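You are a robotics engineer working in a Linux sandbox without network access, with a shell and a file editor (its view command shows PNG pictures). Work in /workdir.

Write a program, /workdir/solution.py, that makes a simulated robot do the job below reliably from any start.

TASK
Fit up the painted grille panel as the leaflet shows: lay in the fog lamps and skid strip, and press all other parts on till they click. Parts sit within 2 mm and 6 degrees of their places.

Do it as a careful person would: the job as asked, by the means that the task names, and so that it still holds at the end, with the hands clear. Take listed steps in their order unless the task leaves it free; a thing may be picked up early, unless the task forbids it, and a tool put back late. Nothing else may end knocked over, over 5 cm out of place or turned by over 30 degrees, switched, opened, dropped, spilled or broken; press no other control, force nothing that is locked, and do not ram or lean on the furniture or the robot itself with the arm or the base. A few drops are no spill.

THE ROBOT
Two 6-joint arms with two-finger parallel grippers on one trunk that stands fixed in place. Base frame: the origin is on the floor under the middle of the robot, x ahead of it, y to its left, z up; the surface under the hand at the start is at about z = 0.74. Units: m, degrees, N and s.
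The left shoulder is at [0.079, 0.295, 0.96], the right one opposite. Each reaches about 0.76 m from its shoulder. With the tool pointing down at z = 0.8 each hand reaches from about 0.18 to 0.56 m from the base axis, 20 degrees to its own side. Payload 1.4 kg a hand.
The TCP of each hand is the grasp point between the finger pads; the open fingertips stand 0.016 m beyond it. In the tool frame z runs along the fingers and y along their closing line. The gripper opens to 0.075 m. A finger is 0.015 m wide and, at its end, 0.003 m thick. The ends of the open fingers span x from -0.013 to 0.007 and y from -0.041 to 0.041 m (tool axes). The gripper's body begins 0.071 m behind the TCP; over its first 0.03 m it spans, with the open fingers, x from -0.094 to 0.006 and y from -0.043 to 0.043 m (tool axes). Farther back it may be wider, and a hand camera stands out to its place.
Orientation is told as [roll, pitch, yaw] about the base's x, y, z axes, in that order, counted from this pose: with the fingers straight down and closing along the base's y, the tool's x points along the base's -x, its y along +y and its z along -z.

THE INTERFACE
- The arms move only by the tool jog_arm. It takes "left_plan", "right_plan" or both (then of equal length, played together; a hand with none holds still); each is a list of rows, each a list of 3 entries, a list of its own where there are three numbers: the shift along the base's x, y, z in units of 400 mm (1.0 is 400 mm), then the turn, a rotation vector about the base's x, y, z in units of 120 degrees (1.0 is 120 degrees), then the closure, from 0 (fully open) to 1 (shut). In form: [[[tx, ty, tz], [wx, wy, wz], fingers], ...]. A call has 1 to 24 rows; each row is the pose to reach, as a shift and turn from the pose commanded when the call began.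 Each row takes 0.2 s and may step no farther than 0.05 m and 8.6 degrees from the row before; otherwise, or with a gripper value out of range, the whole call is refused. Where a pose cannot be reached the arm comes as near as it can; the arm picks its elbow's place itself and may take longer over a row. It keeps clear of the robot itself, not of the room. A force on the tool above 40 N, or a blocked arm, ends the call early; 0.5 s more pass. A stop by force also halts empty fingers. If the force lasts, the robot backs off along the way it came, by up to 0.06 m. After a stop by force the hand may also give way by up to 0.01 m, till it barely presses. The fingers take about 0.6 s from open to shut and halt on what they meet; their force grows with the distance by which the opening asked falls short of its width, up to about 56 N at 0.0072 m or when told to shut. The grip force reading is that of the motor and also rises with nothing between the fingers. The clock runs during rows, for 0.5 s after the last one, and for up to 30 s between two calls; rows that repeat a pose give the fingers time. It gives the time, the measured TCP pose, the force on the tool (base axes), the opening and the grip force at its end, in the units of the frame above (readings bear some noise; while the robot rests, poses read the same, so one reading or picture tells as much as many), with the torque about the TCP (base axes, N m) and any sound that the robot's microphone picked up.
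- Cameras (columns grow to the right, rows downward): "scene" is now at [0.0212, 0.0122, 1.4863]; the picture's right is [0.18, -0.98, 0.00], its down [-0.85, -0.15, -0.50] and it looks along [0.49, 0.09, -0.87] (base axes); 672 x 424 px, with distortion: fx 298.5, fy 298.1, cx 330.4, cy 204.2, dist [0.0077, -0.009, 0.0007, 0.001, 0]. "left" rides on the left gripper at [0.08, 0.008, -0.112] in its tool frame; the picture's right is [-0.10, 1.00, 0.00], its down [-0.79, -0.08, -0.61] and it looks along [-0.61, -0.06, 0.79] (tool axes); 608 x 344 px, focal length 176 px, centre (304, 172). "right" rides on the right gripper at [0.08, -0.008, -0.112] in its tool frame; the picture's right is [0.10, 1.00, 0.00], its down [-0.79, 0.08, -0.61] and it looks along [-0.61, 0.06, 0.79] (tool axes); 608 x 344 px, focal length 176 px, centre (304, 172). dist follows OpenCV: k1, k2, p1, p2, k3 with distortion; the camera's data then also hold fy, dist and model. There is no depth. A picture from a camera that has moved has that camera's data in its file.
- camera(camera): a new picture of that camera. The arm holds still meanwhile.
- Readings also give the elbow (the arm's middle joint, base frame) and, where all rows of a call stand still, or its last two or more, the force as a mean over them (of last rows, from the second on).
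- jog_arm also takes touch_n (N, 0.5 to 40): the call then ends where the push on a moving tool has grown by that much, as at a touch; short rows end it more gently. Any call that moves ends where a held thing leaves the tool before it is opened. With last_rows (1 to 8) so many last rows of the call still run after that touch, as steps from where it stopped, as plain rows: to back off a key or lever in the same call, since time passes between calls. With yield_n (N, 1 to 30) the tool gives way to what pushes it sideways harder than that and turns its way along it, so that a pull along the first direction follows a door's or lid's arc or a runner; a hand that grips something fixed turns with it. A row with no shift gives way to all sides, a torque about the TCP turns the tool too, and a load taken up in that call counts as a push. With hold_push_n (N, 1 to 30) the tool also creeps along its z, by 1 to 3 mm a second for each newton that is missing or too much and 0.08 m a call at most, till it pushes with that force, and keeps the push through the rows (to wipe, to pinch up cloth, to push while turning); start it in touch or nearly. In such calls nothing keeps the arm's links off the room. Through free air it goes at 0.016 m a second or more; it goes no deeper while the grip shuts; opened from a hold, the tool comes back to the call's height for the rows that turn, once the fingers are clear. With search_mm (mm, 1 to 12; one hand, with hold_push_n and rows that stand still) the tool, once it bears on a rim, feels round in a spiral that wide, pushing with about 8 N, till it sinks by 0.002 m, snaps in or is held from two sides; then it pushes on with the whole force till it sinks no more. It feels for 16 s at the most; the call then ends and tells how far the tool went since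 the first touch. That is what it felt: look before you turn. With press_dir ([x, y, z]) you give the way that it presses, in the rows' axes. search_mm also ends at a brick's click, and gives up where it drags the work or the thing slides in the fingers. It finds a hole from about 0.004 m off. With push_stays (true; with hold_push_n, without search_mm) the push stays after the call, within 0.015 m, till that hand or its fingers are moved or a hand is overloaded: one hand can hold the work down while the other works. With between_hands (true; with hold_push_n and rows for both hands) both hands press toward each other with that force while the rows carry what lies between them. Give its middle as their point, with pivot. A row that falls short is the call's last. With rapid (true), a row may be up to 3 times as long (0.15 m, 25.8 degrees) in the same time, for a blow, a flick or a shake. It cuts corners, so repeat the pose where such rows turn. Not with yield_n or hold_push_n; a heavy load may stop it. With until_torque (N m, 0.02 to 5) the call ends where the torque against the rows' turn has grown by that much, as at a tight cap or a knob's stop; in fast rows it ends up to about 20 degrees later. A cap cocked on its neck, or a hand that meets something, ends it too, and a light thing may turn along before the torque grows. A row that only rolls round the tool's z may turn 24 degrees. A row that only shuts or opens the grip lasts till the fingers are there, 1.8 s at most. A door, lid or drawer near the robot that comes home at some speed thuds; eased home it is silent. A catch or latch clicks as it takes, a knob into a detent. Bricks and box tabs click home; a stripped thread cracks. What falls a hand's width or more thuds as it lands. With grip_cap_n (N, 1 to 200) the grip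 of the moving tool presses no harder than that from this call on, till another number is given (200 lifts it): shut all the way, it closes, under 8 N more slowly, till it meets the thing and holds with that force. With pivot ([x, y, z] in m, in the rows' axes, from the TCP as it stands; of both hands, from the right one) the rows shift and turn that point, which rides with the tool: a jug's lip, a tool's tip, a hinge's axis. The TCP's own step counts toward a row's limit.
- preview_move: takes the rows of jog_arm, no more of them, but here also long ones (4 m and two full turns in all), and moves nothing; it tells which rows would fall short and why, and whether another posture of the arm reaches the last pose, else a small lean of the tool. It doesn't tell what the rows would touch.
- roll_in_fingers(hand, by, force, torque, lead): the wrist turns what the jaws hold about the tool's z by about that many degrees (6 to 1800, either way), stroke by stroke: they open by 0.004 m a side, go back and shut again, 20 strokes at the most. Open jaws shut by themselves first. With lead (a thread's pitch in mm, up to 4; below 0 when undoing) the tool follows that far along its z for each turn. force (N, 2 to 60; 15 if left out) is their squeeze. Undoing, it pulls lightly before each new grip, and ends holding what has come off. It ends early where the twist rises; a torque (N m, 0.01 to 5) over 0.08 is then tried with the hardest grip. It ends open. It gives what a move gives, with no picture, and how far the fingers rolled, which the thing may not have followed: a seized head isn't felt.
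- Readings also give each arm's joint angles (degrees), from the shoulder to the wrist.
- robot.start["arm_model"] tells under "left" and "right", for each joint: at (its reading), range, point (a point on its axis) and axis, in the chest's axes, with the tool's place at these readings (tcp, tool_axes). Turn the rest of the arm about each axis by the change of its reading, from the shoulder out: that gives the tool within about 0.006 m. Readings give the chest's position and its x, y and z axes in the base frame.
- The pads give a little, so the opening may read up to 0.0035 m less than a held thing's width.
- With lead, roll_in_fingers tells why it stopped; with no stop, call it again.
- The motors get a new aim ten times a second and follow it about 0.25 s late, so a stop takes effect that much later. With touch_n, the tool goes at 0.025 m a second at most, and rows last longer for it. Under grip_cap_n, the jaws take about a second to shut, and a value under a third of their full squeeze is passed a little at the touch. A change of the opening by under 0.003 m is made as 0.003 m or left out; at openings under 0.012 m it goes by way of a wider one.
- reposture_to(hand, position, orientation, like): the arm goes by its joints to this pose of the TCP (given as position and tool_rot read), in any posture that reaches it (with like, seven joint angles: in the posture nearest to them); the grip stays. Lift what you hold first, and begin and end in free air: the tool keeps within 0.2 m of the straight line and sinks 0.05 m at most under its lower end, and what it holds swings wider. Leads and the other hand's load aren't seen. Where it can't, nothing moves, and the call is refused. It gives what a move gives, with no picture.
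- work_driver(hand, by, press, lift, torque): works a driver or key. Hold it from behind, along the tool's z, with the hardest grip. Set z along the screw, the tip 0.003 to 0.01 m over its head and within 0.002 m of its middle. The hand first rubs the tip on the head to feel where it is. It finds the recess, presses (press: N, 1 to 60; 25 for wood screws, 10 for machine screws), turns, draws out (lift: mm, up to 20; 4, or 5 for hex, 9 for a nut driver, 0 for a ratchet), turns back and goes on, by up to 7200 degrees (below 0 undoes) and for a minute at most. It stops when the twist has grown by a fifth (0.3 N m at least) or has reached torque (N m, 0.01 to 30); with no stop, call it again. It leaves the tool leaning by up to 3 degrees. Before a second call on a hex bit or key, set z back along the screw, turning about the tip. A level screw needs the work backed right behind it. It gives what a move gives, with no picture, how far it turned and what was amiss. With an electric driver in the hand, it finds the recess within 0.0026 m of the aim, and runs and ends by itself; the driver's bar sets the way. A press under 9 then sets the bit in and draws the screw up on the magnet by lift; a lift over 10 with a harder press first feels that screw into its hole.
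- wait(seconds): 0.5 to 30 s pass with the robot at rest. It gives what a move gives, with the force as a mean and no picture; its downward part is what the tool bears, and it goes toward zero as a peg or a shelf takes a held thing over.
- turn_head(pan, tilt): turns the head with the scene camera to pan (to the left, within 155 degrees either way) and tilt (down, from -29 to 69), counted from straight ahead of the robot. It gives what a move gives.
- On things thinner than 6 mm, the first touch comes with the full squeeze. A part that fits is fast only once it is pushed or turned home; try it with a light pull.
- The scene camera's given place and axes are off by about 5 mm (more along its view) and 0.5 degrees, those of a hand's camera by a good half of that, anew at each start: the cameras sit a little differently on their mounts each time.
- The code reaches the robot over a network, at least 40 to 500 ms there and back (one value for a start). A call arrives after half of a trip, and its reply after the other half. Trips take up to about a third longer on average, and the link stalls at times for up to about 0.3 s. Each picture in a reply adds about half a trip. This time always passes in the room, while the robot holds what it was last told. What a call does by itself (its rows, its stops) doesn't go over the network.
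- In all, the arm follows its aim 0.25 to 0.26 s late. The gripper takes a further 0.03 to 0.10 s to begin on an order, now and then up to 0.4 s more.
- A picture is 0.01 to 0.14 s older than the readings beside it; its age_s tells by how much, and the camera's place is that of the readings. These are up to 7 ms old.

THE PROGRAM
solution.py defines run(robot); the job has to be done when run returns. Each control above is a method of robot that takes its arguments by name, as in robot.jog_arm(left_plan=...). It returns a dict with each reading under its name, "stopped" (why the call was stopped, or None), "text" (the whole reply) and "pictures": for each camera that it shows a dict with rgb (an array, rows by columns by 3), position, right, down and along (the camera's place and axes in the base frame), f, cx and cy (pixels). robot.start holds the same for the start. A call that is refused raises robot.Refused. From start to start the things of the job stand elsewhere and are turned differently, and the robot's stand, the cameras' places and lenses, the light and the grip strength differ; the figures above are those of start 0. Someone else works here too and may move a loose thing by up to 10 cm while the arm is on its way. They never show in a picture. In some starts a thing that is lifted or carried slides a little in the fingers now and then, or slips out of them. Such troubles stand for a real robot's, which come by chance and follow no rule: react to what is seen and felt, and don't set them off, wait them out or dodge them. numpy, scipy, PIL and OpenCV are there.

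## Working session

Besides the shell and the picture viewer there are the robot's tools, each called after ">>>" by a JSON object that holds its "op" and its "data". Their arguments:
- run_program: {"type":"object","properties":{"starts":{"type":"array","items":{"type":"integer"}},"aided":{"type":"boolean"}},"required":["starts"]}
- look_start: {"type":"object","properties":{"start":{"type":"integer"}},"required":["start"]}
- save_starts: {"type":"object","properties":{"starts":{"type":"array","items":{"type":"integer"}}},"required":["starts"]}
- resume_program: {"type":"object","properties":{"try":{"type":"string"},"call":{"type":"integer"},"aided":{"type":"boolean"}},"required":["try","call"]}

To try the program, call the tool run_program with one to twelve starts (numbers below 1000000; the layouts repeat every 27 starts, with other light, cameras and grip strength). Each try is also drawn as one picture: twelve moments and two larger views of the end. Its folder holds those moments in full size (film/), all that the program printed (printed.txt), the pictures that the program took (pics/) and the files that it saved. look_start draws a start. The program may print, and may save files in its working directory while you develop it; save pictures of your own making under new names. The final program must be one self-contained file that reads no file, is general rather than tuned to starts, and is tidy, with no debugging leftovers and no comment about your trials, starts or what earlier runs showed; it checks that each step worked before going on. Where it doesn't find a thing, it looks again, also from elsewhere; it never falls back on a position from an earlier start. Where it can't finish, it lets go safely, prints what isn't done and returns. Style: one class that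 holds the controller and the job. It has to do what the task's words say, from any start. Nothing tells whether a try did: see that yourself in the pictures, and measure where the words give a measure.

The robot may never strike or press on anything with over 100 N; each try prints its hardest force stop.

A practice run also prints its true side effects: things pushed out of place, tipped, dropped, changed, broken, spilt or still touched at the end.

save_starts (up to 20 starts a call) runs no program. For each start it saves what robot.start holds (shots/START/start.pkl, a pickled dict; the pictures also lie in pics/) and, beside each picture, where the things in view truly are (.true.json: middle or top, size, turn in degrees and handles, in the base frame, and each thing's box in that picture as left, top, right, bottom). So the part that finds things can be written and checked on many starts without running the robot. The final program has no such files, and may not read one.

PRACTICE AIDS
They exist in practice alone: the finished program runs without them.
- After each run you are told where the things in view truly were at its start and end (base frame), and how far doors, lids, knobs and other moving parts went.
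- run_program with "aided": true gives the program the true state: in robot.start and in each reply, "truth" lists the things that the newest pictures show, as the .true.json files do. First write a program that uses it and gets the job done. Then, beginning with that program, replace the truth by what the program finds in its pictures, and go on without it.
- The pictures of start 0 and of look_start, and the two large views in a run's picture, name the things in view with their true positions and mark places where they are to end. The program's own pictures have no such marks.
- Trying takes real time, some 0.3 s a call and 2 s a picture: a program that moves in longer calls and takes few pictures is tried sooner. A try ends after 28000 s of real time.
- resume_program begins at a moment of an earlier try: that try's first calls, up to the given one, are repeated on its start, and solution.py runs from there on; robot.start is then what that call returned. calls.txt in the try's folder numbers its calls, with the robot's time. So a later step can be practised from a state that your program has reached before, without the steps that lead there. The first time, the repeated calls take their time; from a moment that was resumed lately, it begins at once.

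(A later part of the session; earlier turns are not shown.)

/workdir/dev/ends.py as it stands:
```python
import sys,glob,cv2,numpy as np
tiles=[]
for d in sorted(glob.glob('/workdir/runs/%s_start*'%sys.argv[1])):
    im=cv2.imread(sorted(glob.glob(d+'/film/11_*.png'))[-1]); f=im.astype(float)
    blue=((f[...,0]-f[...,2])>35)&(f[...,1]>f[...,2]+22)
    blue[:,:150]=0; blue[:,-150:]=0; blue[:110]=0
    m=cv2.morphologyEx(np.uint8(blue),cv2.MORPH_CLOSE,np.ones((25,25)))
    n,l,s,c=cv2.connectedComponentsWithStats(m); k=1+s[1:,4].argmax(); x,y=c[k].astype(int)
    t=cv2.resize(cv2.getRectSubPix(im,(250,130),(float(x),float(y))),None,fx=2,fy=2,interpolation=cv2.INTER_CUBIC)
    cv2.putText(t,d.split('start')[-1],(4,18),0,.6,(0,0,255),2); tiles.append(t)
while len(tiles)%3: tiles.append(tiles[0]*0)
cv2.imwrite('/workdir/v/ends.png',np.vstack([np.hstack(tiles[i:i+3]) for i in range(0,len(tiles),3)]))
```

>>> {"op": "run_program", "data": {"starts": [3060,3061,3062,3063,3064,3065,3066,3067,3068,3069,3070,3071]}}

```text
start 3060: the program ran to its end; ended at 3024 s after 1261 calls; force stops 0; side effects: none; picture: runs/072_start3060/film.png
truly, at the start (base frame, m): fog lamp middle [0.473, 0.398, 0.758], turned -162.0 degrees; fog lamp middle [0.603, 0.408, 0.758], turned 7.0 degrees; skid strip middle [0.57, -0.414, 0.746], turned 0.0 degrees; longest chrome slat middle [0.385, 0.139, 0.747], turned 87.0 degrees; long chrome slat middle [0.416, -0.122, 0.747], turned -88.0 degrees; short chrome slat middle [0.371, -0.123, 0.747], turned -91.0 degrees; shortest chrome slat middle [0.444, 0.102, 0.747], turned -92.0 degrees; lamp ring middle [0.525, 0.317, 0.749], turned 167.0 degrees; lamp ring middle [0.766, 0.366, 0.749], turned 173.0 degrees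; running lamp middle [0.617, 0.317, 0.749], turned 0.0 degrees; running lamp middle [0.424, 0.486, 0.749], turned -37.0 degrees; parking sensor middle [0.562, -0.308, 0.75], turned 131.0 degrees; parking sensor middle [0.511, -0.273, 0.75], turned -95.0 degrees; radar cover middle [0.76, -0.224, 0.748], turned -7.0 degrees; front camera middle [0.502, -0.511, 0.751], turned -147.0 degrees; towing eye cover middle [0.685, -0.337, 0.748], turned -173.0 degrees
truly, at the end (base frame, m): fog lamp middle [0.584, 0.201, 0.776], turned 172.0 degrees; fog lamp middle [0.58, -0.171, 0.776], turned -23.0 degrees; skid strip middle [0.494, 0.016, 0.777], turned 89.0 degrees; longest chrome slat middle [0.654, 0.014, 0.779], turned 89.0 degrees; long chrome slat middle [0.626, 0.014, 0.779], turned -91.0 degrees; short chrome slat middle [0.598, 0.015, 0.779], turned 89.0 degrees; shortest chrome slat middle [0.57, 0.015, 0.779], turned -91.0 degrees; lamp ring middle [0.58, -0.171, 0.783], turned -103.0 degrees; lamp ring middle [0.584, 0.201, 0.783], turned 83.0 degrees; running lamp middle [0.646, -0.174, 0.776], turned -91.0 degrees; running lamp middle [0.65, 0.202, 0.776], turned -91.0 degrees; parking sensor middle [0.547, 0.139, 0.772], turned 44.0 degrees; parking sensor middle [0.544, -0.109, 0.772], turned 60.0 degrees; radar cover middle [0.532, 0.075, 0.775], turned 89.0 degrees; front camera middle [0.532, 0.015, 0.775], turned 89.0 degrees; towing eye cover middle [0.531, -0.045, 0.775], turned 159.0 degrees
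Trouble: the running lamp doesn't go in.

start 3061: the program ran to its end; ended at 2181 s after 1013 calls; force stops 0; side effects: none; picture: runs/072_start3061/film.png
truly, at the start (base frame, m): fog lamp middle [0.4, 0.4, 0.758], turned -20.0 degrees; fog lamp middle [0.478, 0.257, 0.758], turned -146.0 degrees; skid strip middle [0.494, -0.474, 0.746], turned -5.0 degrees; longest chrome slat middle [0.266, 0.169, 0.747], turned 70.0 degrees; long chrome slat middle [0.209, -0.386, 0.747], turned -98.0 degrees; short chrome slat middle [0.261, -0.162, 0.747], turned -94.0 degrees; shortest chrome slat middle [0.361, 0.209, 0.747], turned -84.0 degrees; lamp ring middle [0.729, 0.311, 0.749], turned 157.0 degrees; lamp ring middle [0.645, 0.156, 0.749], turned 6.0 degrees; running lamp middle [0.565, 0.447, 0.749], turned -94.0 degrees; running lamp middle [0.662, 0.245, 0.749], turned -21.0 degrees; parking sensor middle [0.648, -0.18, 0.75], turned 37.0 degrees; parking sensor middle [0.313, -0.206, 0.75], turned -94.0 degrees; radar cover middle [0.33, -0.061, 0.748], turned 124.0 degrees; front camera middle [0.457, -0.355, 0.751], turned -113.0 degrees; towing eye cover middle [0.243, 0.0, 0.748], turned 137.0 degrees
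truly, at the end (base frame, m): fog lamp middle [0.466, -0.224, 0.776], turned -15.0 degrees; fog lamp middle [0.494, 0.147, 0.776], turned -131.0 degrees; skid strip middle [0.392, -0.032, 0.777], turned 86.0 degrees; longest chrome slat middle [0.552, -0.044, 0.779], turned -94.0 degrees; long chrome slat middle [0.524, -0.041, 0.779], turned -94.0 degrees; short chrome slat middle [0.496, -0.039, 0.779], turned -94.0 degrees; shortest chrome slat middle [0.468, -0.037, 0.779], turned 86.0 degrees; lamp ring middle [0.466, -0.224, 0.783], turned 2.0 degrees; lamp ring middle [0.494, 0.147, 0.783], turned -4.0 degrees; running lamp middle [0.56, 0.144, 0.776], turned 86.0 degrees; running lamp middle [0.532, -0.231, 0.776], turned 86.0 degrees; parking sensor middle [0.453, 0.088, 0.772], turned 133.0 degrees; parking sensor middle [0.435, -0.159, 0.772], turned 119.0 degrees; radar cover middle [0.435, 0.025, 0.775], turned 86.0 degrees; front camera middle [0.43, -0.034, 0.775], turned 86.0 degrees; towing eye cover middle [0.426, -0.094, 0.775], turned 50.0 degrees

start 3062: the program ran to its end; ended at 2034 s after 1005 calls; force stops 0; side effects: none; picture: runs/072_start3062/film.png
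truly, at the start (base frame, m): fog lamp middle [0.676, 0.255, 0.758], turned -93.0 degrees; fog lamp middle [0.596, 0.466, 0.758], turned -154.0 degrees; skid strip middle [0.53, -0.316, 0.746], turned 2.0 degrees; longest chrome slat middle [0.37, 0.332, 0.747], turned -93.0 degrees; long chrome slat middle [0.353, 0.079, 0.747], turned -87.0 degrees; short chrome slat middle [0.297, 0.039, 0.747], turned -95.0 degrees; shortest chrome slat middle [0.306, 0.3, 0.747], turned -112.0 degrees; lamp ring middle [0.571, 0.599, 0.749], turned 104.0 degrees; lamp ring middle [0.359, 0.639, 0.749], turned -117.0 degrees; running lamp middle [0.474, 0.593, 0.749], turned -19.0 degrees; running lamp middle [0.525, 0.488, 0.749], turned -70.0 degrees; parking sensor middle [0.656, 0.13, 0.75], turned -70.0 degrees; parking sensor middle [0.545, -0.07, 0.75], turned -49.0 degrees; radar cover middle [0.276, -0.278, 0.748], turned -170.0 degrees; front camera middle [0.695, 0.001, 0.751], turned 133.0 degrees; towing eye cover middle [0.439, -0.094, 0.748], turned -144.0 degrees
truly, at the end (base frame, m): fog lamp middle [0.519, -0.005, 0.776], turned -71.0 degrees; fog lamp middle [0.524, 0.367, 0.776], turned -139.0 degrees; skid strip middle [0.434, 0.182, 0.777], turned 89.0 degrees; longest chrome slat middle [0.594, 0.18, 0.779], turned -91.0 degrees; long chrome slat middle [0.566, 0.181, 0.779], turned 89.0 degrees; short chrome slat middle [0.538, 0.181, 0.779], turned 89.0 degrees; shortest chrome slat middle [0.51, 0.182, 0.779], turned -91.0 degrees; lamp ring middle [0.52, -0.005, 0.783], turned 67.0 degrees; lamp ring middle [0.525, 0.367, 0.783], turned 53.0 degrees; running lamp middle [0.586, -0.008, 0.776], turned -91.0 degrees; running lamp middle [0.591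, 0.368, 0.776], turned -91.0 degrees; parking sensor middle [0.488, 0.306, 0.772], turned -4.0 degrees; parking sensor middle [0.484, 0.058, 0.772], turned -43.0 degrees; radar cover middle [0.473, 0.242, 0.775], turned -90.0 degrees; front camera middle [0.472, 0.182, 0.775], turned 89.0 degrees; towing eye cover middle [0.471, 0.122, 0.775], turned -53.0 degrees
Trouble: the fingers missed the push rivet.
Trouble: the front camera isn't where it was seen.
Trouble: the shortest chrome slat isn't where it was seen.

start 3063: the program ran to its end; ended at 2453 s after 977 calls; force stops 0; side effects: none; picture: runs/072_start3063/film.png
truly, at the start (base frame, m): fog lamp middle [0.574, 0.31, 0.758], turned 47.0 degrees; fog lamp middle [0.209, 0.452, 0.758], turned 142.0 degrees; skid strip middle [0.369, -0.372, 0.746], turned 6.0 degrees; longest chrome slat middle [0.194, 0.277, 0.747], turned -83.0 degrees; long chrome slat middle [0.18, 0.02, 0.747], turned -89.0 degrees; short chrome slat middle [0.238, -0.065, 0.747], turned -84.0 degrees; shortest chrome slat middle [0.291, 0.147, 0.747], turned -78.0 degrees; lamp ring middle [0.385, 0.408, 0.749], turned 113.0 degrees; lamp ring middle [0.572, 0.544, 0.749], turned -141.0 degrees; running lamp middle [0.633, 0.479, 0.749], turned -162.0 degrees; running lamp middle [0.267, 0.32, 0.749], turned 120.0 degrees; parking sensor middle [0.447, -0.452, 0.75], turned 43.0 degrees; parking sensor middle [0.551, -0.221, 0.75], turned -57.0 degrees; radar cover middle [0.472, -0.292, 0.748], turned 19.0 degrees; front camera middle [0.394, -0.283, 0.751], turned -46.0 degrees; towing eye cover middle [0.369, -0.163, 0.748], turned -145.0 degrees
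truly, at the end (base frame, m): fog lamp middle [0.403, 0.272, 0.776], turned -130.0 degrees; fog lamp middle [0.436, -0.098, 0.776], turned -6.0 degrees; skid strip middle [0.332, 0.079, 0.777], turned 95.0 degrees; longest chrome slat middle [0.491, 0.094, 0.779], turned -85.0 degrees; long chrome slat middle [0.464, 0.091, 0.779], turned 95.0 degrees; short chrome slat middle [0.436, 0.089, 0.779], turned -85.0 degrees; shortest chrome slat middle [0.408, 0.086, 0.779], turned -85.0 degrees; lamp ring middle [0.403, 0.272, 0.783], turned 108.0 degrees; lamp ring middle [0.436, -0.098, 0.783], turned 148.0 degrees; running lamp middle [0.502, -0.094, 0.776], turned 95.0 degrees; running lamp middle [0.469, 0.28, 0.776], turned 95.0 degrees; parking sensor middle [0.395, -0.039, 0.772], turned 119.0 degrees; parking sensor middle [0.373, 0.208, 0.772], turned 78.0 degrees; radar cover middle [0.365, 0.143, 0.775], turned 95.0 degrees; front camera middle [0.37, 0.083, 0.775], turned 95.0 degrees; towing eye cover middle [0.375, 0.023, 0.775], turned -113.0 degrees

start 3064: the program ran to its end; ended at 1865 s after 933 calls; force stops 0; side effects: none; picture: runs/072_start3064/film.png
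truly, at the start (base frame, m): fog lamp middle [0.481, 0.292, 0.758], turned -177.0 degrees; fog lamp middle [0.67, 0.465, 0.758], turned 7.0 degrees; skid strip middle [0.421, -0.425, 0.746], turned 178.0 degrees; longest chrome slat middle [0.266, 0.289, 0.747], turned 93.0 degrees; long chrome slat middle [0.313, -0.129, 0.747], turned -98.0 degrees; short chrome slat middle [0.269, 0.044, 0.747], turned -100.0 degrees; shortest chrome slat middle [0.343, 0.092, 0.747], turned -70.0 degrees; lamp ring middle [0.643, 0.21, 0.749], turned 6.0 degrees; lamp ring middle [0.479, 0.469, 0.749], turned -46.0 degrees; running lamp middle [0.387, 0.268, 0.749], turned 16.0 degrees; running lamp middle [0.578, 0.316, 0.749], turned 79.0 degrees; parking sensor middle [0.366, -0.238, 0.75], turned -92.0 degrees; parking sensor middle [0.554, -0.512, 0.75], turned 80.0 degrees; radar cover middle [0.61, -0.277, 0.748], turned -154.0 degrees; front camera middle [0.494, -0.291, 0.751], turned -12.0 degrees; towing eye cover middle [0.625, -0.406, 0.748], turned -89.0 degrees
truly, at the end (base frame, m): fog lamp middle [0.491, 0.186, 0.776], turned -152.0 degrees; fog lamp middle [0.474, -0.185, 0.776], turned -53.0 degrees; skid strip middle [0.395, 0.004, 0.777], turned -93.0 degrees; longest chrome slat middle [0.554, -0.003, 0.779], turned 87.0 degrees; long chrome slat middle [0.526, -0.002, 0.779], turned -93.0 degrees; short chrome slat middle [0.498, -0.001, 0.779], turned -93.0 degrees; shortest chrome slat middle [0.47, 0.001, 0.779], turned -93.0 degrees; lamp ring middle [0.474, -0.186, 0.783], turned 0.0 degrees; lamp ring middle [0.491, 0.186, 0.783], turned 120.0 degrees; running lamp middle [0.557, 0.185, 0.776], turned 88.0 degrees; running lamp middle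 [0.54, -0.191, 0.776], turned -93.0 degrees; parking sensor middle [0.441, -0.122, 0.772], turned -17.0 degrees; parking sensor middle [0.452, 0.126, 0.772], turned -173.0 degrees; radar cover middle [0.435, 0.062, 0.775], turned -93.0 degrees; front camera middle [0.433, 0.002, 0.775], turned 87.0 degrees; towing eye cover middle [0.43, -0.058, 0.775], turned -140.0 degrees
Trouble: the fog lamp isn't where it was seen.
Trouble: the left arm was held up (stopped in row 4 (left hand): the held thing left the tool; the commanded pose is now the measured one).

start 3065: the program ran to its end; ended at 1830 s after 937 calls; force stops 0; side effects: none; picture: runs/072_start3065/film.png
truly, at the start (base frame, m): fog lamp middle [0.443, 0.326, 0.758], turned 138.0 degrees; fog lamp middle [0.551, 0.454, 0.758], turned -140.0 degrees; skid strip middle [0.631, -0.465, 0.746], turned 161.0 degrees; longest chrome slat middle [0.295, 0.138, 0.747], turned -79.0 degrees; long chrome slat middle [0.25, 0.101, 0.747], turned -84.0 degrees; short chrome slat middle [0.332, -0.158, 0.747], turned -102.0 degrees; shortest chrome slat middle [0.343, 0.225, 0.747], turned 84.0 degrees; lamp ring middle [0.434, 0.489, 0.749], turned -122.0 degrees; lamp ring middle [0.342, 0.401, 0.749], turned -131.0 degrees; running lamp middle [0.595, 0.352, 0.749], turned 0.0 degrees; running lamp middle [0.237, 0.371, 0.749], turned -98.0 degrees; parking sensor middle [0.622, -0.302, 0.75], turned 60.0 degrees; parking sensor middle [0.378, -0.478, 0.75], turned -41.0 degrees; radar cover middle [0.47, -0.288, 0.748], turned 145.0 degrees; front camera middle [0.704, -0.202, 0.751], turned -66.0 degrees; towing eye cover middle [0.656, -0.102, 0.748], turned 175.0 degrees
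truly, at the end (base frame, m): fog lamp middle [0.478, 0.195, 0.776], turned 101.0 degrees; fog lamp middle [0.514, -0.176, 0.776], turned -139.0 degrees; skid strip middle [0.409, 0.001, 0.777], turned -85.0 degrees; longest chrome slat middle [0.568, 0.016, 0.779], turned -84.0 degrees; long chrome slat middle [0.54, 0.014, 0.779], turned -84.0 degrees; short chrome slat middle [0.512, 0.011, 0.779], turned -84.0 degrees; shortest chrome slat middle [0.484, 0.008, 0.779], turned -84.0 degrees; lamp ring middle [0.479, 0.194, 0.783], turned -151.0 degrees; lamp ring middle [0.514, -0.176, 0.783], turned -116.0 degrees; running lamp middle [0.544, 0.203, 0.776], turned -84.0 degrees; running lamp middle [0.58, -0.171, 0.776], turned 95.0 degrees; parking sensor middle [0.449, 0.129, 0.772], turned 152.0 degrees; parking sensor middle [0.472, -0.118, 0.772], turned -89.0 degrees; radar cover middle [0.441, 0.064, 0.775], turned 96.0 degrees; front camera middle [0.447, 0.005, 0.775], turned 95.0 degrees; towing eye cover middle [0.452, -0.055, 0.775], turned -179.0 degrees

start 3066: the program ran to its end; ended at 2169 s after 1020 calls; force stops 0; side effects: none; picture: runs/072_start3066/film.png
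truly, at the start (base frame, m): fog lamp middle [0.48, 0.266, 0.758], turned 5.0 degrees; fog lamp middle [0.558, 0.471, 0.758], turned 21.0 degrees; skid strip middle [0.421, -0.467, 0.746], turned 3.0 degrees; longest chrome slat middle [0.216, 0.063, 0.747], turned 103.0 degrees; long chrome slat middle [0.331, -0.133, 0.747], turned -94.0 degrees; short chrome slat middle [0.276, -0.211, 0.747], turned 101.0 degrees; shortest chrome slat middle [0.291, 0.147, 0.747], turned -73.0 degrees; lamp ring middle [0.561, 0.365, 0.749], turned -132.0 degrees; lamp ring middle [0.599, 0.147, 0.749], turned -143.0 degrees; running lamp middle [0.327, 0.289, 0.749], turned -39.0 degrees; running lamp middle [0.233, 0.314, 0.749], turned 43.0 degrees; parking sensor middle [0.642, -0.077, 0.75], turned -99.0 degrees; parking sensor middle [0.517, -0.527, 0.75], turned -59.0 degrees; radar cover middle [0.452, -0.32, 0.748], turned -34.0 degrees; front camera middle [0.381, -0.28, 0.751], turned -117.0 degrees; towing eye cover middle [0.68, -0.329, 0.748], turned 170.0 degrees
truly, at the end (base frame, m): fog lamp middle [0.445, 0.157, 0.776], turned 116.0 degrees; fog lamp middle [0.466, -0.215, 0.776], turned -84.0 degrees; skid strip middle [0.367, -0.034, 0.777], turned 93.0 degrees; longest chrome slat middle [0.527, -0.025, 0.779], turned 93.0 degrees; long chrome slat middle [0.499, -0.027, 0.779], turned -87.0 degrees; short chrome slat middle [0.471, -0.028, 0.779], turned 93.0 degrees; shortest chrome slat middle [0.443, -0.03, 0.779], turned -87.0 degrees; lamp ring middle [0.445, 0.157, 0.783], turned -25.0 degrees; lamp ring middle [0.466, -0.215, 0.783], turned -162.0 degrees; running lamp middle [0.51, 0.162, 0.776], turned -87.0 degrees; running lamp middle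 [0.532, -0.213, 0.776], turned -87.0 degrees; parking sensor middle [0.412, 0.093, 0.772], turned 76.0 degrees; parking sensor middle [0.426, -0.155, 0.772], turned -140.0 degrees; radar cover middle [0.402, 0.028, 0.775], turned 93.0 degrees; front camera middle [0.405, -0.032, 0.775], turned 94.0 degrees; towing eye cover middle [0.409, -0.092, 0.775], turned 174.0 degrees
Trouble: the right arm was held up (stopped in row 6 (right hand): the held thing left the tool; the commanded pose is now the measured one).
Trouble: the push rivet doesn't go in.

start 3067: the program ran to its end; ended at 1922 s after 948 calls; force stops 0; side effects: none; picture: runs/072_start3067/film.png
truly, at the start (base frame, m): fog lamp middle [0.472, 0.463, 0.758], turned 18.0 degrees; fog lamp middle [0.714, 0.333, 0.758], turned -36.0 degrees; skid strip middle [0.348, -0.435, 0.746], turned -5.0 degrees; longest chrome slat middle [0.263, 0.232, 0.747], turned -99.0 degrees; long chrome slat middle [0.26, -0.111, 0.747], turned 84.0 degrees; short chrome slat middle [0.21, -0.119, 0.747], turned -88.0 degrees; shortest chrome slat middle [0.323, 0.208, 0.747], turned -79.0 degrees; lamp ring middle [0.564, 0.329, 0.749], turned -18.0 degrees; lamp ring middle [0.368, 0.348, 0.749], turned -88.0 degrees; running lamp middle [0.649, 0.431, 0.749], turned -93.0 degrees; running lamp middle [0.465, 0.321, 0.749], turned 111.0 degrees; parking sensor middle [0.603, -0.139, 0.75], turned -3.0 degrees; parking sensor middle [0.376, -0.368, 0.75], turned -77.0 degrees; radar cover middle [0.544, -0.411, 0.748], turned -120.0 degrees; front camera middle [0.453, -0.291, 0.751], turned 139.0 degrees; towing eye cover middle [0.342, -0.531, 0.748], turned 23.0 degrees
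truly, at the end (base frame, m): fog lamp middle [0.461, 0.178, 0.776], turned -58.0 degrees; fog lamp middle [0.429, -0.192, 0.776], turned -80.0 degrees; skid strip middle [0.357, 0.001, 0.777], turned 85.0 degrees; longest chrome slat middle [0.517, -0.013, 0.779], turned -95.0 degrees; long chrome slat middle [0.489, -0.011, 0.779], turned 85.0 degrees; short chrome slat middle [0.461, -0.008, 0.779], turned 85.0 degrees; shortest chrome slat middle [0.433, -0.006, 0.779], turned -95.0 degrees; lamp ring middle [0.461, 0.178, 0.783], turned -149.0 degrees; lamp ring middle [0.429, -0.192, 0.783], turned -59.0 degrees; running lamp middle [0.494, -0.2, 0.776], turned 85.0 degrees; running lamp middle [0.527, 0.175, 0.776], turned -95.0 degrees; parking sensor middle [0.42, 0.12, 0.772], turned 34.0 degrees; parking sensor middle [0.398, -0.127, 0.772], turned -175.0 degrees; radar cover middle [0.4, 0.057, 0.775], turned -95.0 degrees; front camera middle [0.395, -0.003, 0.775], turned 86.0 degrees; towing eye cover middle [0.39, -0.062, 0.775], turned -40.0 degrees
Trouble: the fingers don't get round the push rivet.

start 3068: the program ran to its end; ended at 1825 s after 859 calls; force stops 0; side effects: none; picture: runs/072_start3068/film.png
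truly, at the start (base frame, m): fog lamp middle [0.328, 0.555, 0.758], turned 84.0 degrees; fog lamp middle [0.593, 0.334, 0.758], turned -137.0 degrees; skid strip middle [0.49, -0.37, 0.746], turned -174.0 degrees; longest chrome slat middle [0.298, 0.151, 0.747], turned -89.0 degrees; long chrome slat middle [0.34, 0.021, 0.747], turned -85.0 degrees; short chrome slat middle [0.262, -0.117, 0.747], turned -92.0 degrees; shortest chrome slat middle [0.357, 0.306, 0.747], turned -93.0 degrees; lamp ring middle [0.426, 0.369, 0.749], turned -143.0 degrees; lamp ring middle [0.54, 0.534, 0.749], turned 60.0 degrees; running lamp middle [0.364, 0.459, 0.749], turned -139.0 degrees; running lamp middle [0.429, 0.522, 0.749], turned -98.0 degrees; parking sensor middle [0.357, -0.182, 0.75], turned 148.0 degrees; parking sensor middle [0.443, -0.45, 0.75], turned 34.0 degrees; radar cover middle [0.45, -0.291, 0.748], turned 23.0 degrees; front camera middle [0.652, -0.159, 0.751], turned -12.0 degrees; towing eye cover middle [0.604, -0.253, 0.748], turned -176.0 degrees
truly, at the end (base frame, m): fog lamp middle [0.499, 0.252, 0.776], turned 138.0 degrees; fog lamp middle [0.501, -0.12, 0.776], turned -121.0 degrees; skid strip middle [0.412, 0.066, 0.777], turned -90.0 degrees; longest chrome slat middle [0.572, 0.067, 0.779], turned 90.0 degrees; long chrome slat middle [0.544, 0.066, 0.779], turned 90.0 degrees; short chrome slat middle [0.516, 0.066, 0.779], turned -90.0 degrees; shortest chrome slat middle [0.488, 0.066, 0.779], turned 90.0 degrees; lamp ring middle [0.499, 0.252, 0.783], turned 22.0 degrees; lamp ring middle [0.501, -0.12, 0.783], turned 51.0 degrees; running lamp middle [0.567, -0.121, 0.776], turned -90.0 degrees; running lamp middle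 [0.565, 0.255, 0.776], turned -90.0 degrees; parking sensor middle [0.465, -0.058, 0.772], turned -20.0 degrees; parking sensor middle [0.464, 0.19, 0.772], turned -167.0 degrees; radar cover middle [0.45, 0.126, 0.775], turned 90.0 degrees; front camera middle [0.45, 0.066, 0.775], turned 90.0 degrees; towing eye cover middle [0.451, 0.006, 0.775], turned -137.0 degrees

start 3069: the program ran to its end; ended at 2331 s after 1018 calls; force stops 0; side effects: none; picture: runs/072_start3069/film.png
truly, at the start (base frame, m): fog lamp middle [0.205, 0.388, 0.758], turned 7.0 degrees; fog lamp middle [0.565, 0.429, 0.758], turned -76.0 degrees; skid strip middle [0.452, -0.364, 0.746], turned 2.0 degrees; longest chrome slat middle [0.204, 0.218, 0.747], turned -85.0 degrees; long chrome slat middle [0.259, -0.089, 0.747], turned -85.0 degrees; short chrome slat middle [0.181, 0.013, 0.747], turned 101.0 degrees; shortest chrome slat middle [0.261, 0.262, 0.747], turned 121.0 degrees; lamp ring middle [0.483, 0.435, 0.749], turned 18.0 degrees; lamp ring middle [0.427, 0.523, 0.749], turned 13.0 degrees; running lamp middle [0.3, 0.398, 0.749], turned -38.0 degrees; running lamp middle [0.265, 0.558, 0.749], turned -112.0 degrees; parking sensor middle [0.461, -0.31, 0.75], turned 106.0 degrees; parking sensor middle [0.279, -0.414, 0.75], turned 2.0 degrees; radar cover middle [0.623, -0.205, 0.748], turned -134.0 degrees; front camera middle [0.2, -0.141, 0.751], turned 110.0 degrees; towing eye cover middle [0.489, -0.184, 0.748], turned 80.0 degrees
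truly, at the end (base frame, m): fog lamp middle [0.443, -0.087, 0.776], turned -151.0 degrees; fog lamp middle [0.408, 0.284, 0.776], turned 47.0 degrees; skid strip middle [0.338, 0.09, 0.777], turned 95.0 degrees; longest chrome slat middle [0.497, 0.105, 0.779], turned -85.0 degrees; long chrome slat middle [0.469, 0.102, 0.779], turned -85.0 degrees; short chrome slat middle [0.442, 0.1, 0.779], turned 96.0 degrees; shortest chrome slat middle [0.414, 0.097, 0.779], turned 95.0 degrees; lamp ring middle [0.443, -0.087, 0.783], turned 126.0 degrees; lamp ring middle [0.408, 0.283, 0.783], turned 22.0 degrees; running lamp middle [0.474, 0.292, 0.776], turned 95.0 degrees; running lamp middle [0.509, -0.083, 0.776], turned 95.0 degrees; parking sensor middle [0.378, 0.218, 0.772], turned -106.0 degrees; parking sensor middle [0.401, -0.029, 0.772], turned 150.0 degrees; radar cover middle [0.37, 0.153, 0.775], turned -85.0 degrees; front camera middle [0.376, 0.094, 0.775], turned 95.0 degrees; towing eye cover middle [0.381, 0.034, 0.775], turned -28.0 degrees
Trouble: the fingers missed the push rivet.
Trouble: the left arm was held up (out of reach).

start 3070: the program ran to its end; ended at 1862 s after 913 calls; force stops 0; side effects: none; picture: runs/072_start3070/film.png
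truly, at the start (base frame, m): fog lamp middle [0.29, 0.223, 0.758], turned -10.0 degrees; fog lamp middle [0.31, 0.313, 0.758], turned 0.0 degrees; skid strip middle [0.407, -0.52, 0.746], turned 1.0 degrees; longest chrome slat middle [0.242, 0.027, 0.747], turned -94.0 degrees; long chrome slat middle [0.295, -0.239, 0.747], turned -87.0 degrees; short chrome slat middle [0.234, -0.229, 0.747], turned -92.0 degrees; shortest chrome slat middle [0.315, 0.079, 0.747], turned 103.0 degrees; lamp ring middle [0.449, 0.263, 0.749], turned -108.0 degrees; lamp ring middle [0.558, 0.237, 0.749], turned -163.0 degrees; running lamp middle [0.38, 0.367, 0.749], turned 106.0 degrees; running lamp middle [0.476, 0.392, 0.749], turned -1.0 degrees; parking sensor middle [0.68, -0.429, 0.75], turned -116.0 degrees; radar cover middle [0.455, -0.403, 0.748], turned 104.0 degrees; front camera middle [0.427, -0.584, 0.751], turned 94.0 degrees; towing eye cover middle [0.297, -0.045, 0.748], turned -49.0 degrees; push rivet middle [0.353, -0.339, 0.746], turned -34.0 degrees
truly, at the end (base frame, m): fog lamp middle [0.463, -0.27, 0.776], turned -141.0 degrees; fog lamp middle [0.458, 0.102, 0.776], turned 40.0 degrees; skid strip middle [0.372, -0.085, 0.777], turned 91.0 degrees; longest chrome slat middle [0.532, -0.083, 0.779], turned 91.0 degrees; long chrome slat middle [0.504, -0.083, 0.779], turned 91.0 degrees; short chrome slat middle [0.476, -0.084, 0.779], turned -89.0 degrees; shortest chrome slat middle [0.448, -0.084, 0.779], turned 91.0 degrees; lamp ring middle [0.458, 0.102, 0.783], turned 134.0 degrees; lamp ring middle [0.463, -0.27, 0.783], turned 175.0 degrees; running lamp middle [0.524, 0.105, 0.776], turned 91.0 degrees; running lamp middle [0.529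, -0.271, 0.776], turned -89.0 degrees; parking sensor middle [0.426, -0.208, 0.772], turned -167.0 degrees; parking sensor middle [0.423, 0.04, 0.772], turned 3.0 degrees; radar cover middle [0.409, -0.024, 0.775], turned -89.0 degrees; front camera middle [0.41, -0.084, 0.775], turned 91.0 degrees; towing eye cover middle [0.411, -0.144, 0.775], turned -8.0 degrees
Trouble: the right arm was held up (stopped in row 4 (right hand): the held thing left the tool; the commanded pose is now the measured one).

start 3071: the program ran to its end; ended at 1865 s after 902 calls; force stops 0; side effects: none; picture: runs/072_start3071/film.png
truly, at the start (base frame, m): fog lamp middle [0.577, 0.399, 0.758], turned 17.0 degrees; skid strip middle [0.624, -0.194, 0.746], turned -104.0 degrees; longest chrome slat middle [0.312, 0.16, 0.747], turned -92.0 degrees; long chrome slat middle [0.332, -0.12, 0.747], turned -93.0 degrees; short chrome slat middle [0.291, -0.119, 0.747], turned -97.0 degrees; shortest chrome slat middle [0.384, 0.216, 0.747], turned -80.0 degrees; lamp ring middle [0.386, 0.482, 0.749], turned -65.0 degrees; lamp ring middle [0.581, 0.266, 0.749], turned -108.0 degrees; running lamp middle [0.379, 0.084, 0.749], turned -175.0 degrees; running lamp middle [0.423, 0.365, 0.749], turned 108.0 degrees; parking sensor middle [0.422, -0.275, 0.75], turned 23.0 degrees; parking sensor middle [0.505, -0.299, 0.75], turned 152.0 degrees; radar cover middle [0.49, -0.402, 0.748], turned 69.0 degrees; front camera middle [0.327, -0.434, 0.751], turned 79.0 degrees; towing eye cover middle [0.58, -0.405, 0.748], turned 61.0 degrees; push rivet middle [0.42, -0.461, 0.746], turned -106.0 degrees
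truly, at the end (base frame, m): fog lamp middle [0.536, 0.182, 0.776], turned -15.0 degrees; fog lamp middle [0.493, -0.188, 0.776], turned 92.0 degrees; skid strip middle [0.427, 0.007, 0.777], turned 83.0 degrees; longest chrome slat middle [0.586, -0.012, 0.779], turned -97.0 degrees; long chrome slat middle [0.558, -0.008, 0.779], turned -97.0 degrees; short chrome slat middle [0.53, -0.005, 0.779], turned -97.0 degrees; shortest chrome slat middle [0.503, -0.002, 0.779], turned -97.0 degrees; lamp ring middle [0.536, 0.181, 0.783], turned 62.0 degrees; lamp ring middle [0.493, -0.188, 0.783], turned 127.0 degrees; running lamp middle [0.559, -0.198, 0.776], turned -96.0 degrees; running lamp middle [0.601, 0.176, 0.776], turned 84.0 degrees; parking sensor middle [0.465, -0.122, 0.772], turned -30.0 degrees; parking sensor middle [0.493, 0.124, 0.772], turned 104.0 degrees; radar cover middle [0.472, 0.062, 0.775], turned 83.0 degrees; front camera middle [0.465, 0.002, 0.775], turned 83.0 degrees; towing eye cover middle [0.458, -0.057, 0.775], turned 99.0 degrees
Trouble: the right arm was held up (stopped in row 4 (right hand): the held thing left the tool; the commanded pose is now the measured one).
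```

```bash
cd /workdir && cmp solution.py old/solution_072.py && echo same; ls -d runs/072* | head -20; grep -l "Not done" runs/072*/printed.txt; python3 dev/ends.py 072; ls -la v/ends.png
```

```text
same
runs/072_start3060
runs/072_start3061
runs/072_start3062
runs/072_start3063
runs/072_start3064
runs/072_start3065
runs/072_start3066
runs/072_start3067
runs/072_start3068
runs/072_start3069
runs/072_start3070
runs/072_start3071
-rw-r--r-- 1 agent agent 1739211 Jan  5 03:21 v/ends.png
```

View /workdir/v/ends.png

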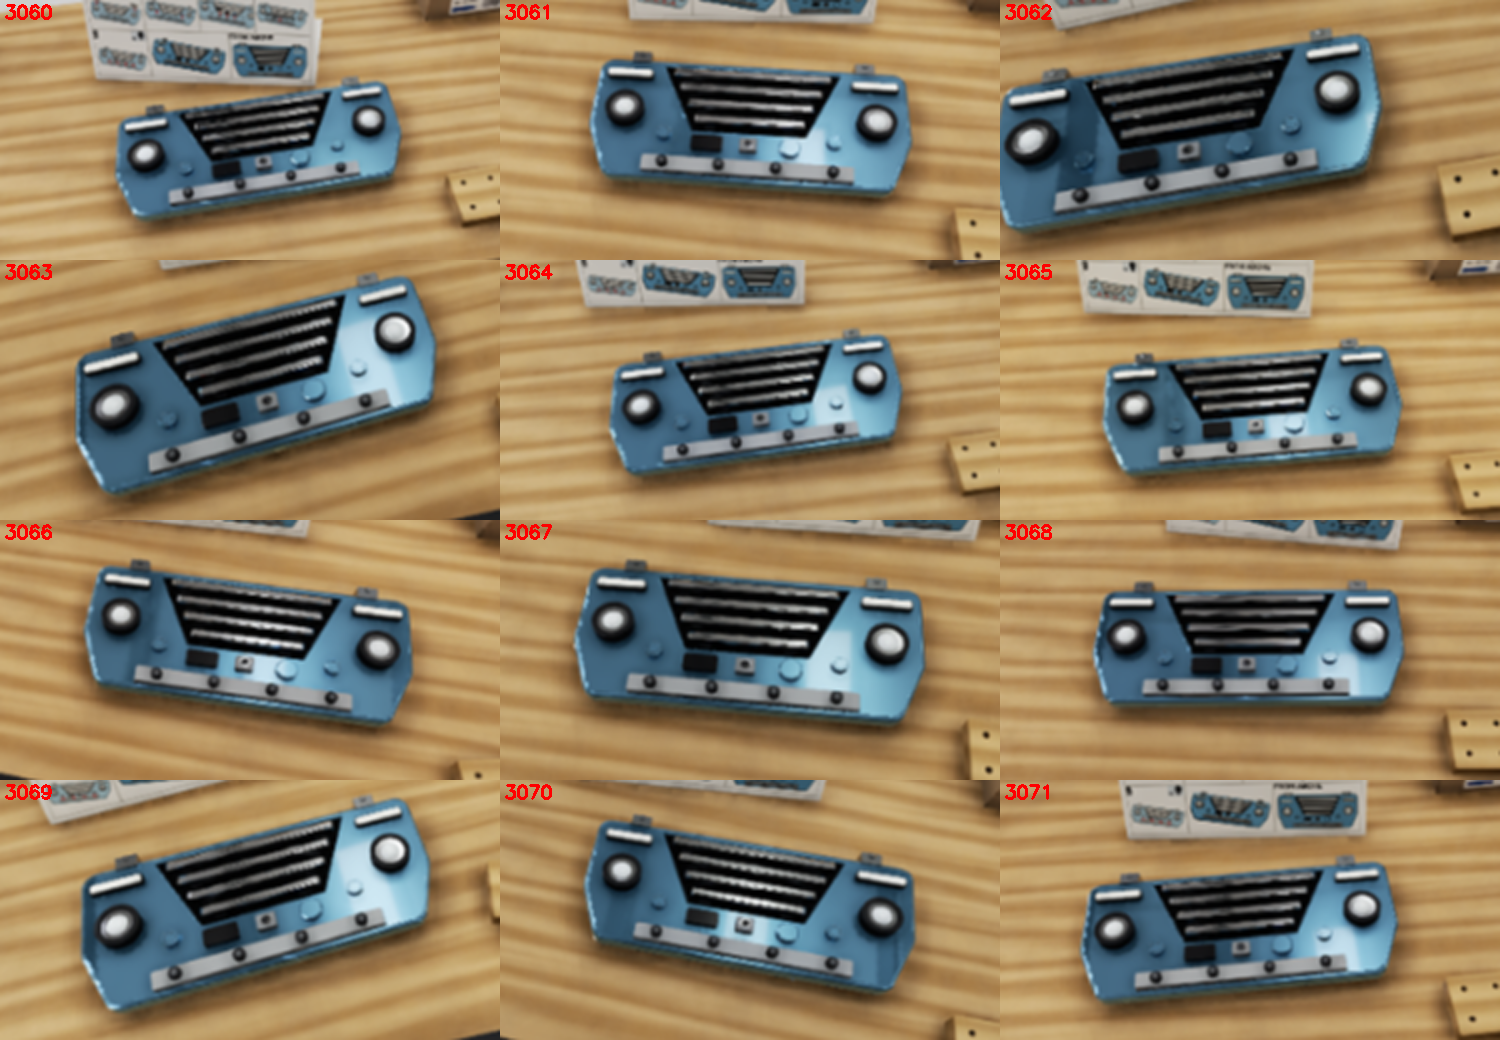

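```bash
cd /workdir && cat dev/ends.py; ls runs/072_start3060; for d in runs/072*; do echo "== $d"; tail -n 6 $d/printed.txt; done
```

```text
import sys,glob,cv2,numpy as np
tiles=[]
for d in sorted(glob.glob('/workdir/runs/%s_start*'%sys.argv[1])):
    im=cv2.imread(sorted(glob.glob(d+'/film/11_*.png'))[-1]); f=im.astype(float)
    blue=((f[...,0]-f[...,2])>35)&(f[...,1]>f[...,2]+22)
    blue[:,:150]=0; blue[:,-150:]=0; blue[:110]=0
    m=cv2.morphologyEx(np.uint8(blue),cv2.MORPH_CLOSE,np.ones((25,25)))
    n,l,s,c=cv2.connectedComponentsWithStats(m); k=1+s[1:,4].argmax(); x,y=c[k].astype(int)
    t=cv2.resize(cv2.getRectSubPix(im,(250,130),(float(x),float(y))),None,fx=2,fy=2,interpolation=cv2.INTER_CUBIC)
    cv2.putText(t,d.split('start')[-1],(4,18),0,.6,(0,0,255),2); tiles.append(t)
while len(tiles)%3: tiles.append(tiles[0]*0)
cv2.imwrite('/workdir/v/ends.png',np.vstack([np.hstack(tiles[i:i+3]) for i in range(0,len(tiles),3)]))
calls.txt
film
film.png
pics
printed.txt
solution.py
== runs/072_start3060
Trouble: the running lamp doesn't go in.
== runs/072_start3061
== runs/072_start3062
Trouble: the fingers missed the push rivet.
Trouble: the front camera isn't where it was seen.
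Trouble: the shortest chrome slat isn't where it was seen.
== runs/072_start3063
== runs/072_start3064
Trouble: the fog lamp isn't where it was seen.
Trouble: the left arm was held up (stopped in row 4 (left hand): the held thing left the tool; the commanded pose is now the measured one).
== runs/072_start3065
== runs/072_start3066
Trouble: the right arm was held up (stopped in row 6 (right hand): the held thing left the tool; the commanded pose is now the measured one).
Trouble: the push rivet doesn't go in.
== runs/072_start3067
Trouble: the fingers don't get round the push rivet.
== runs/072_start3068
== runs/072_start3069
Trouble: the fingers missed the push rivet.
Trouble: the left arm was held up (out of reach).
== runs/072_start3070
Trouble: the right arm was held up (stopped in row 4 (right hand): the held thing left the tool; the commanded pose is now the measured one).
== runs/072_start3071
Trouble: the right arm was held up (stopped in row 4 (right hand): the held thing left the tool; the commanded pose is now the measured one).
```

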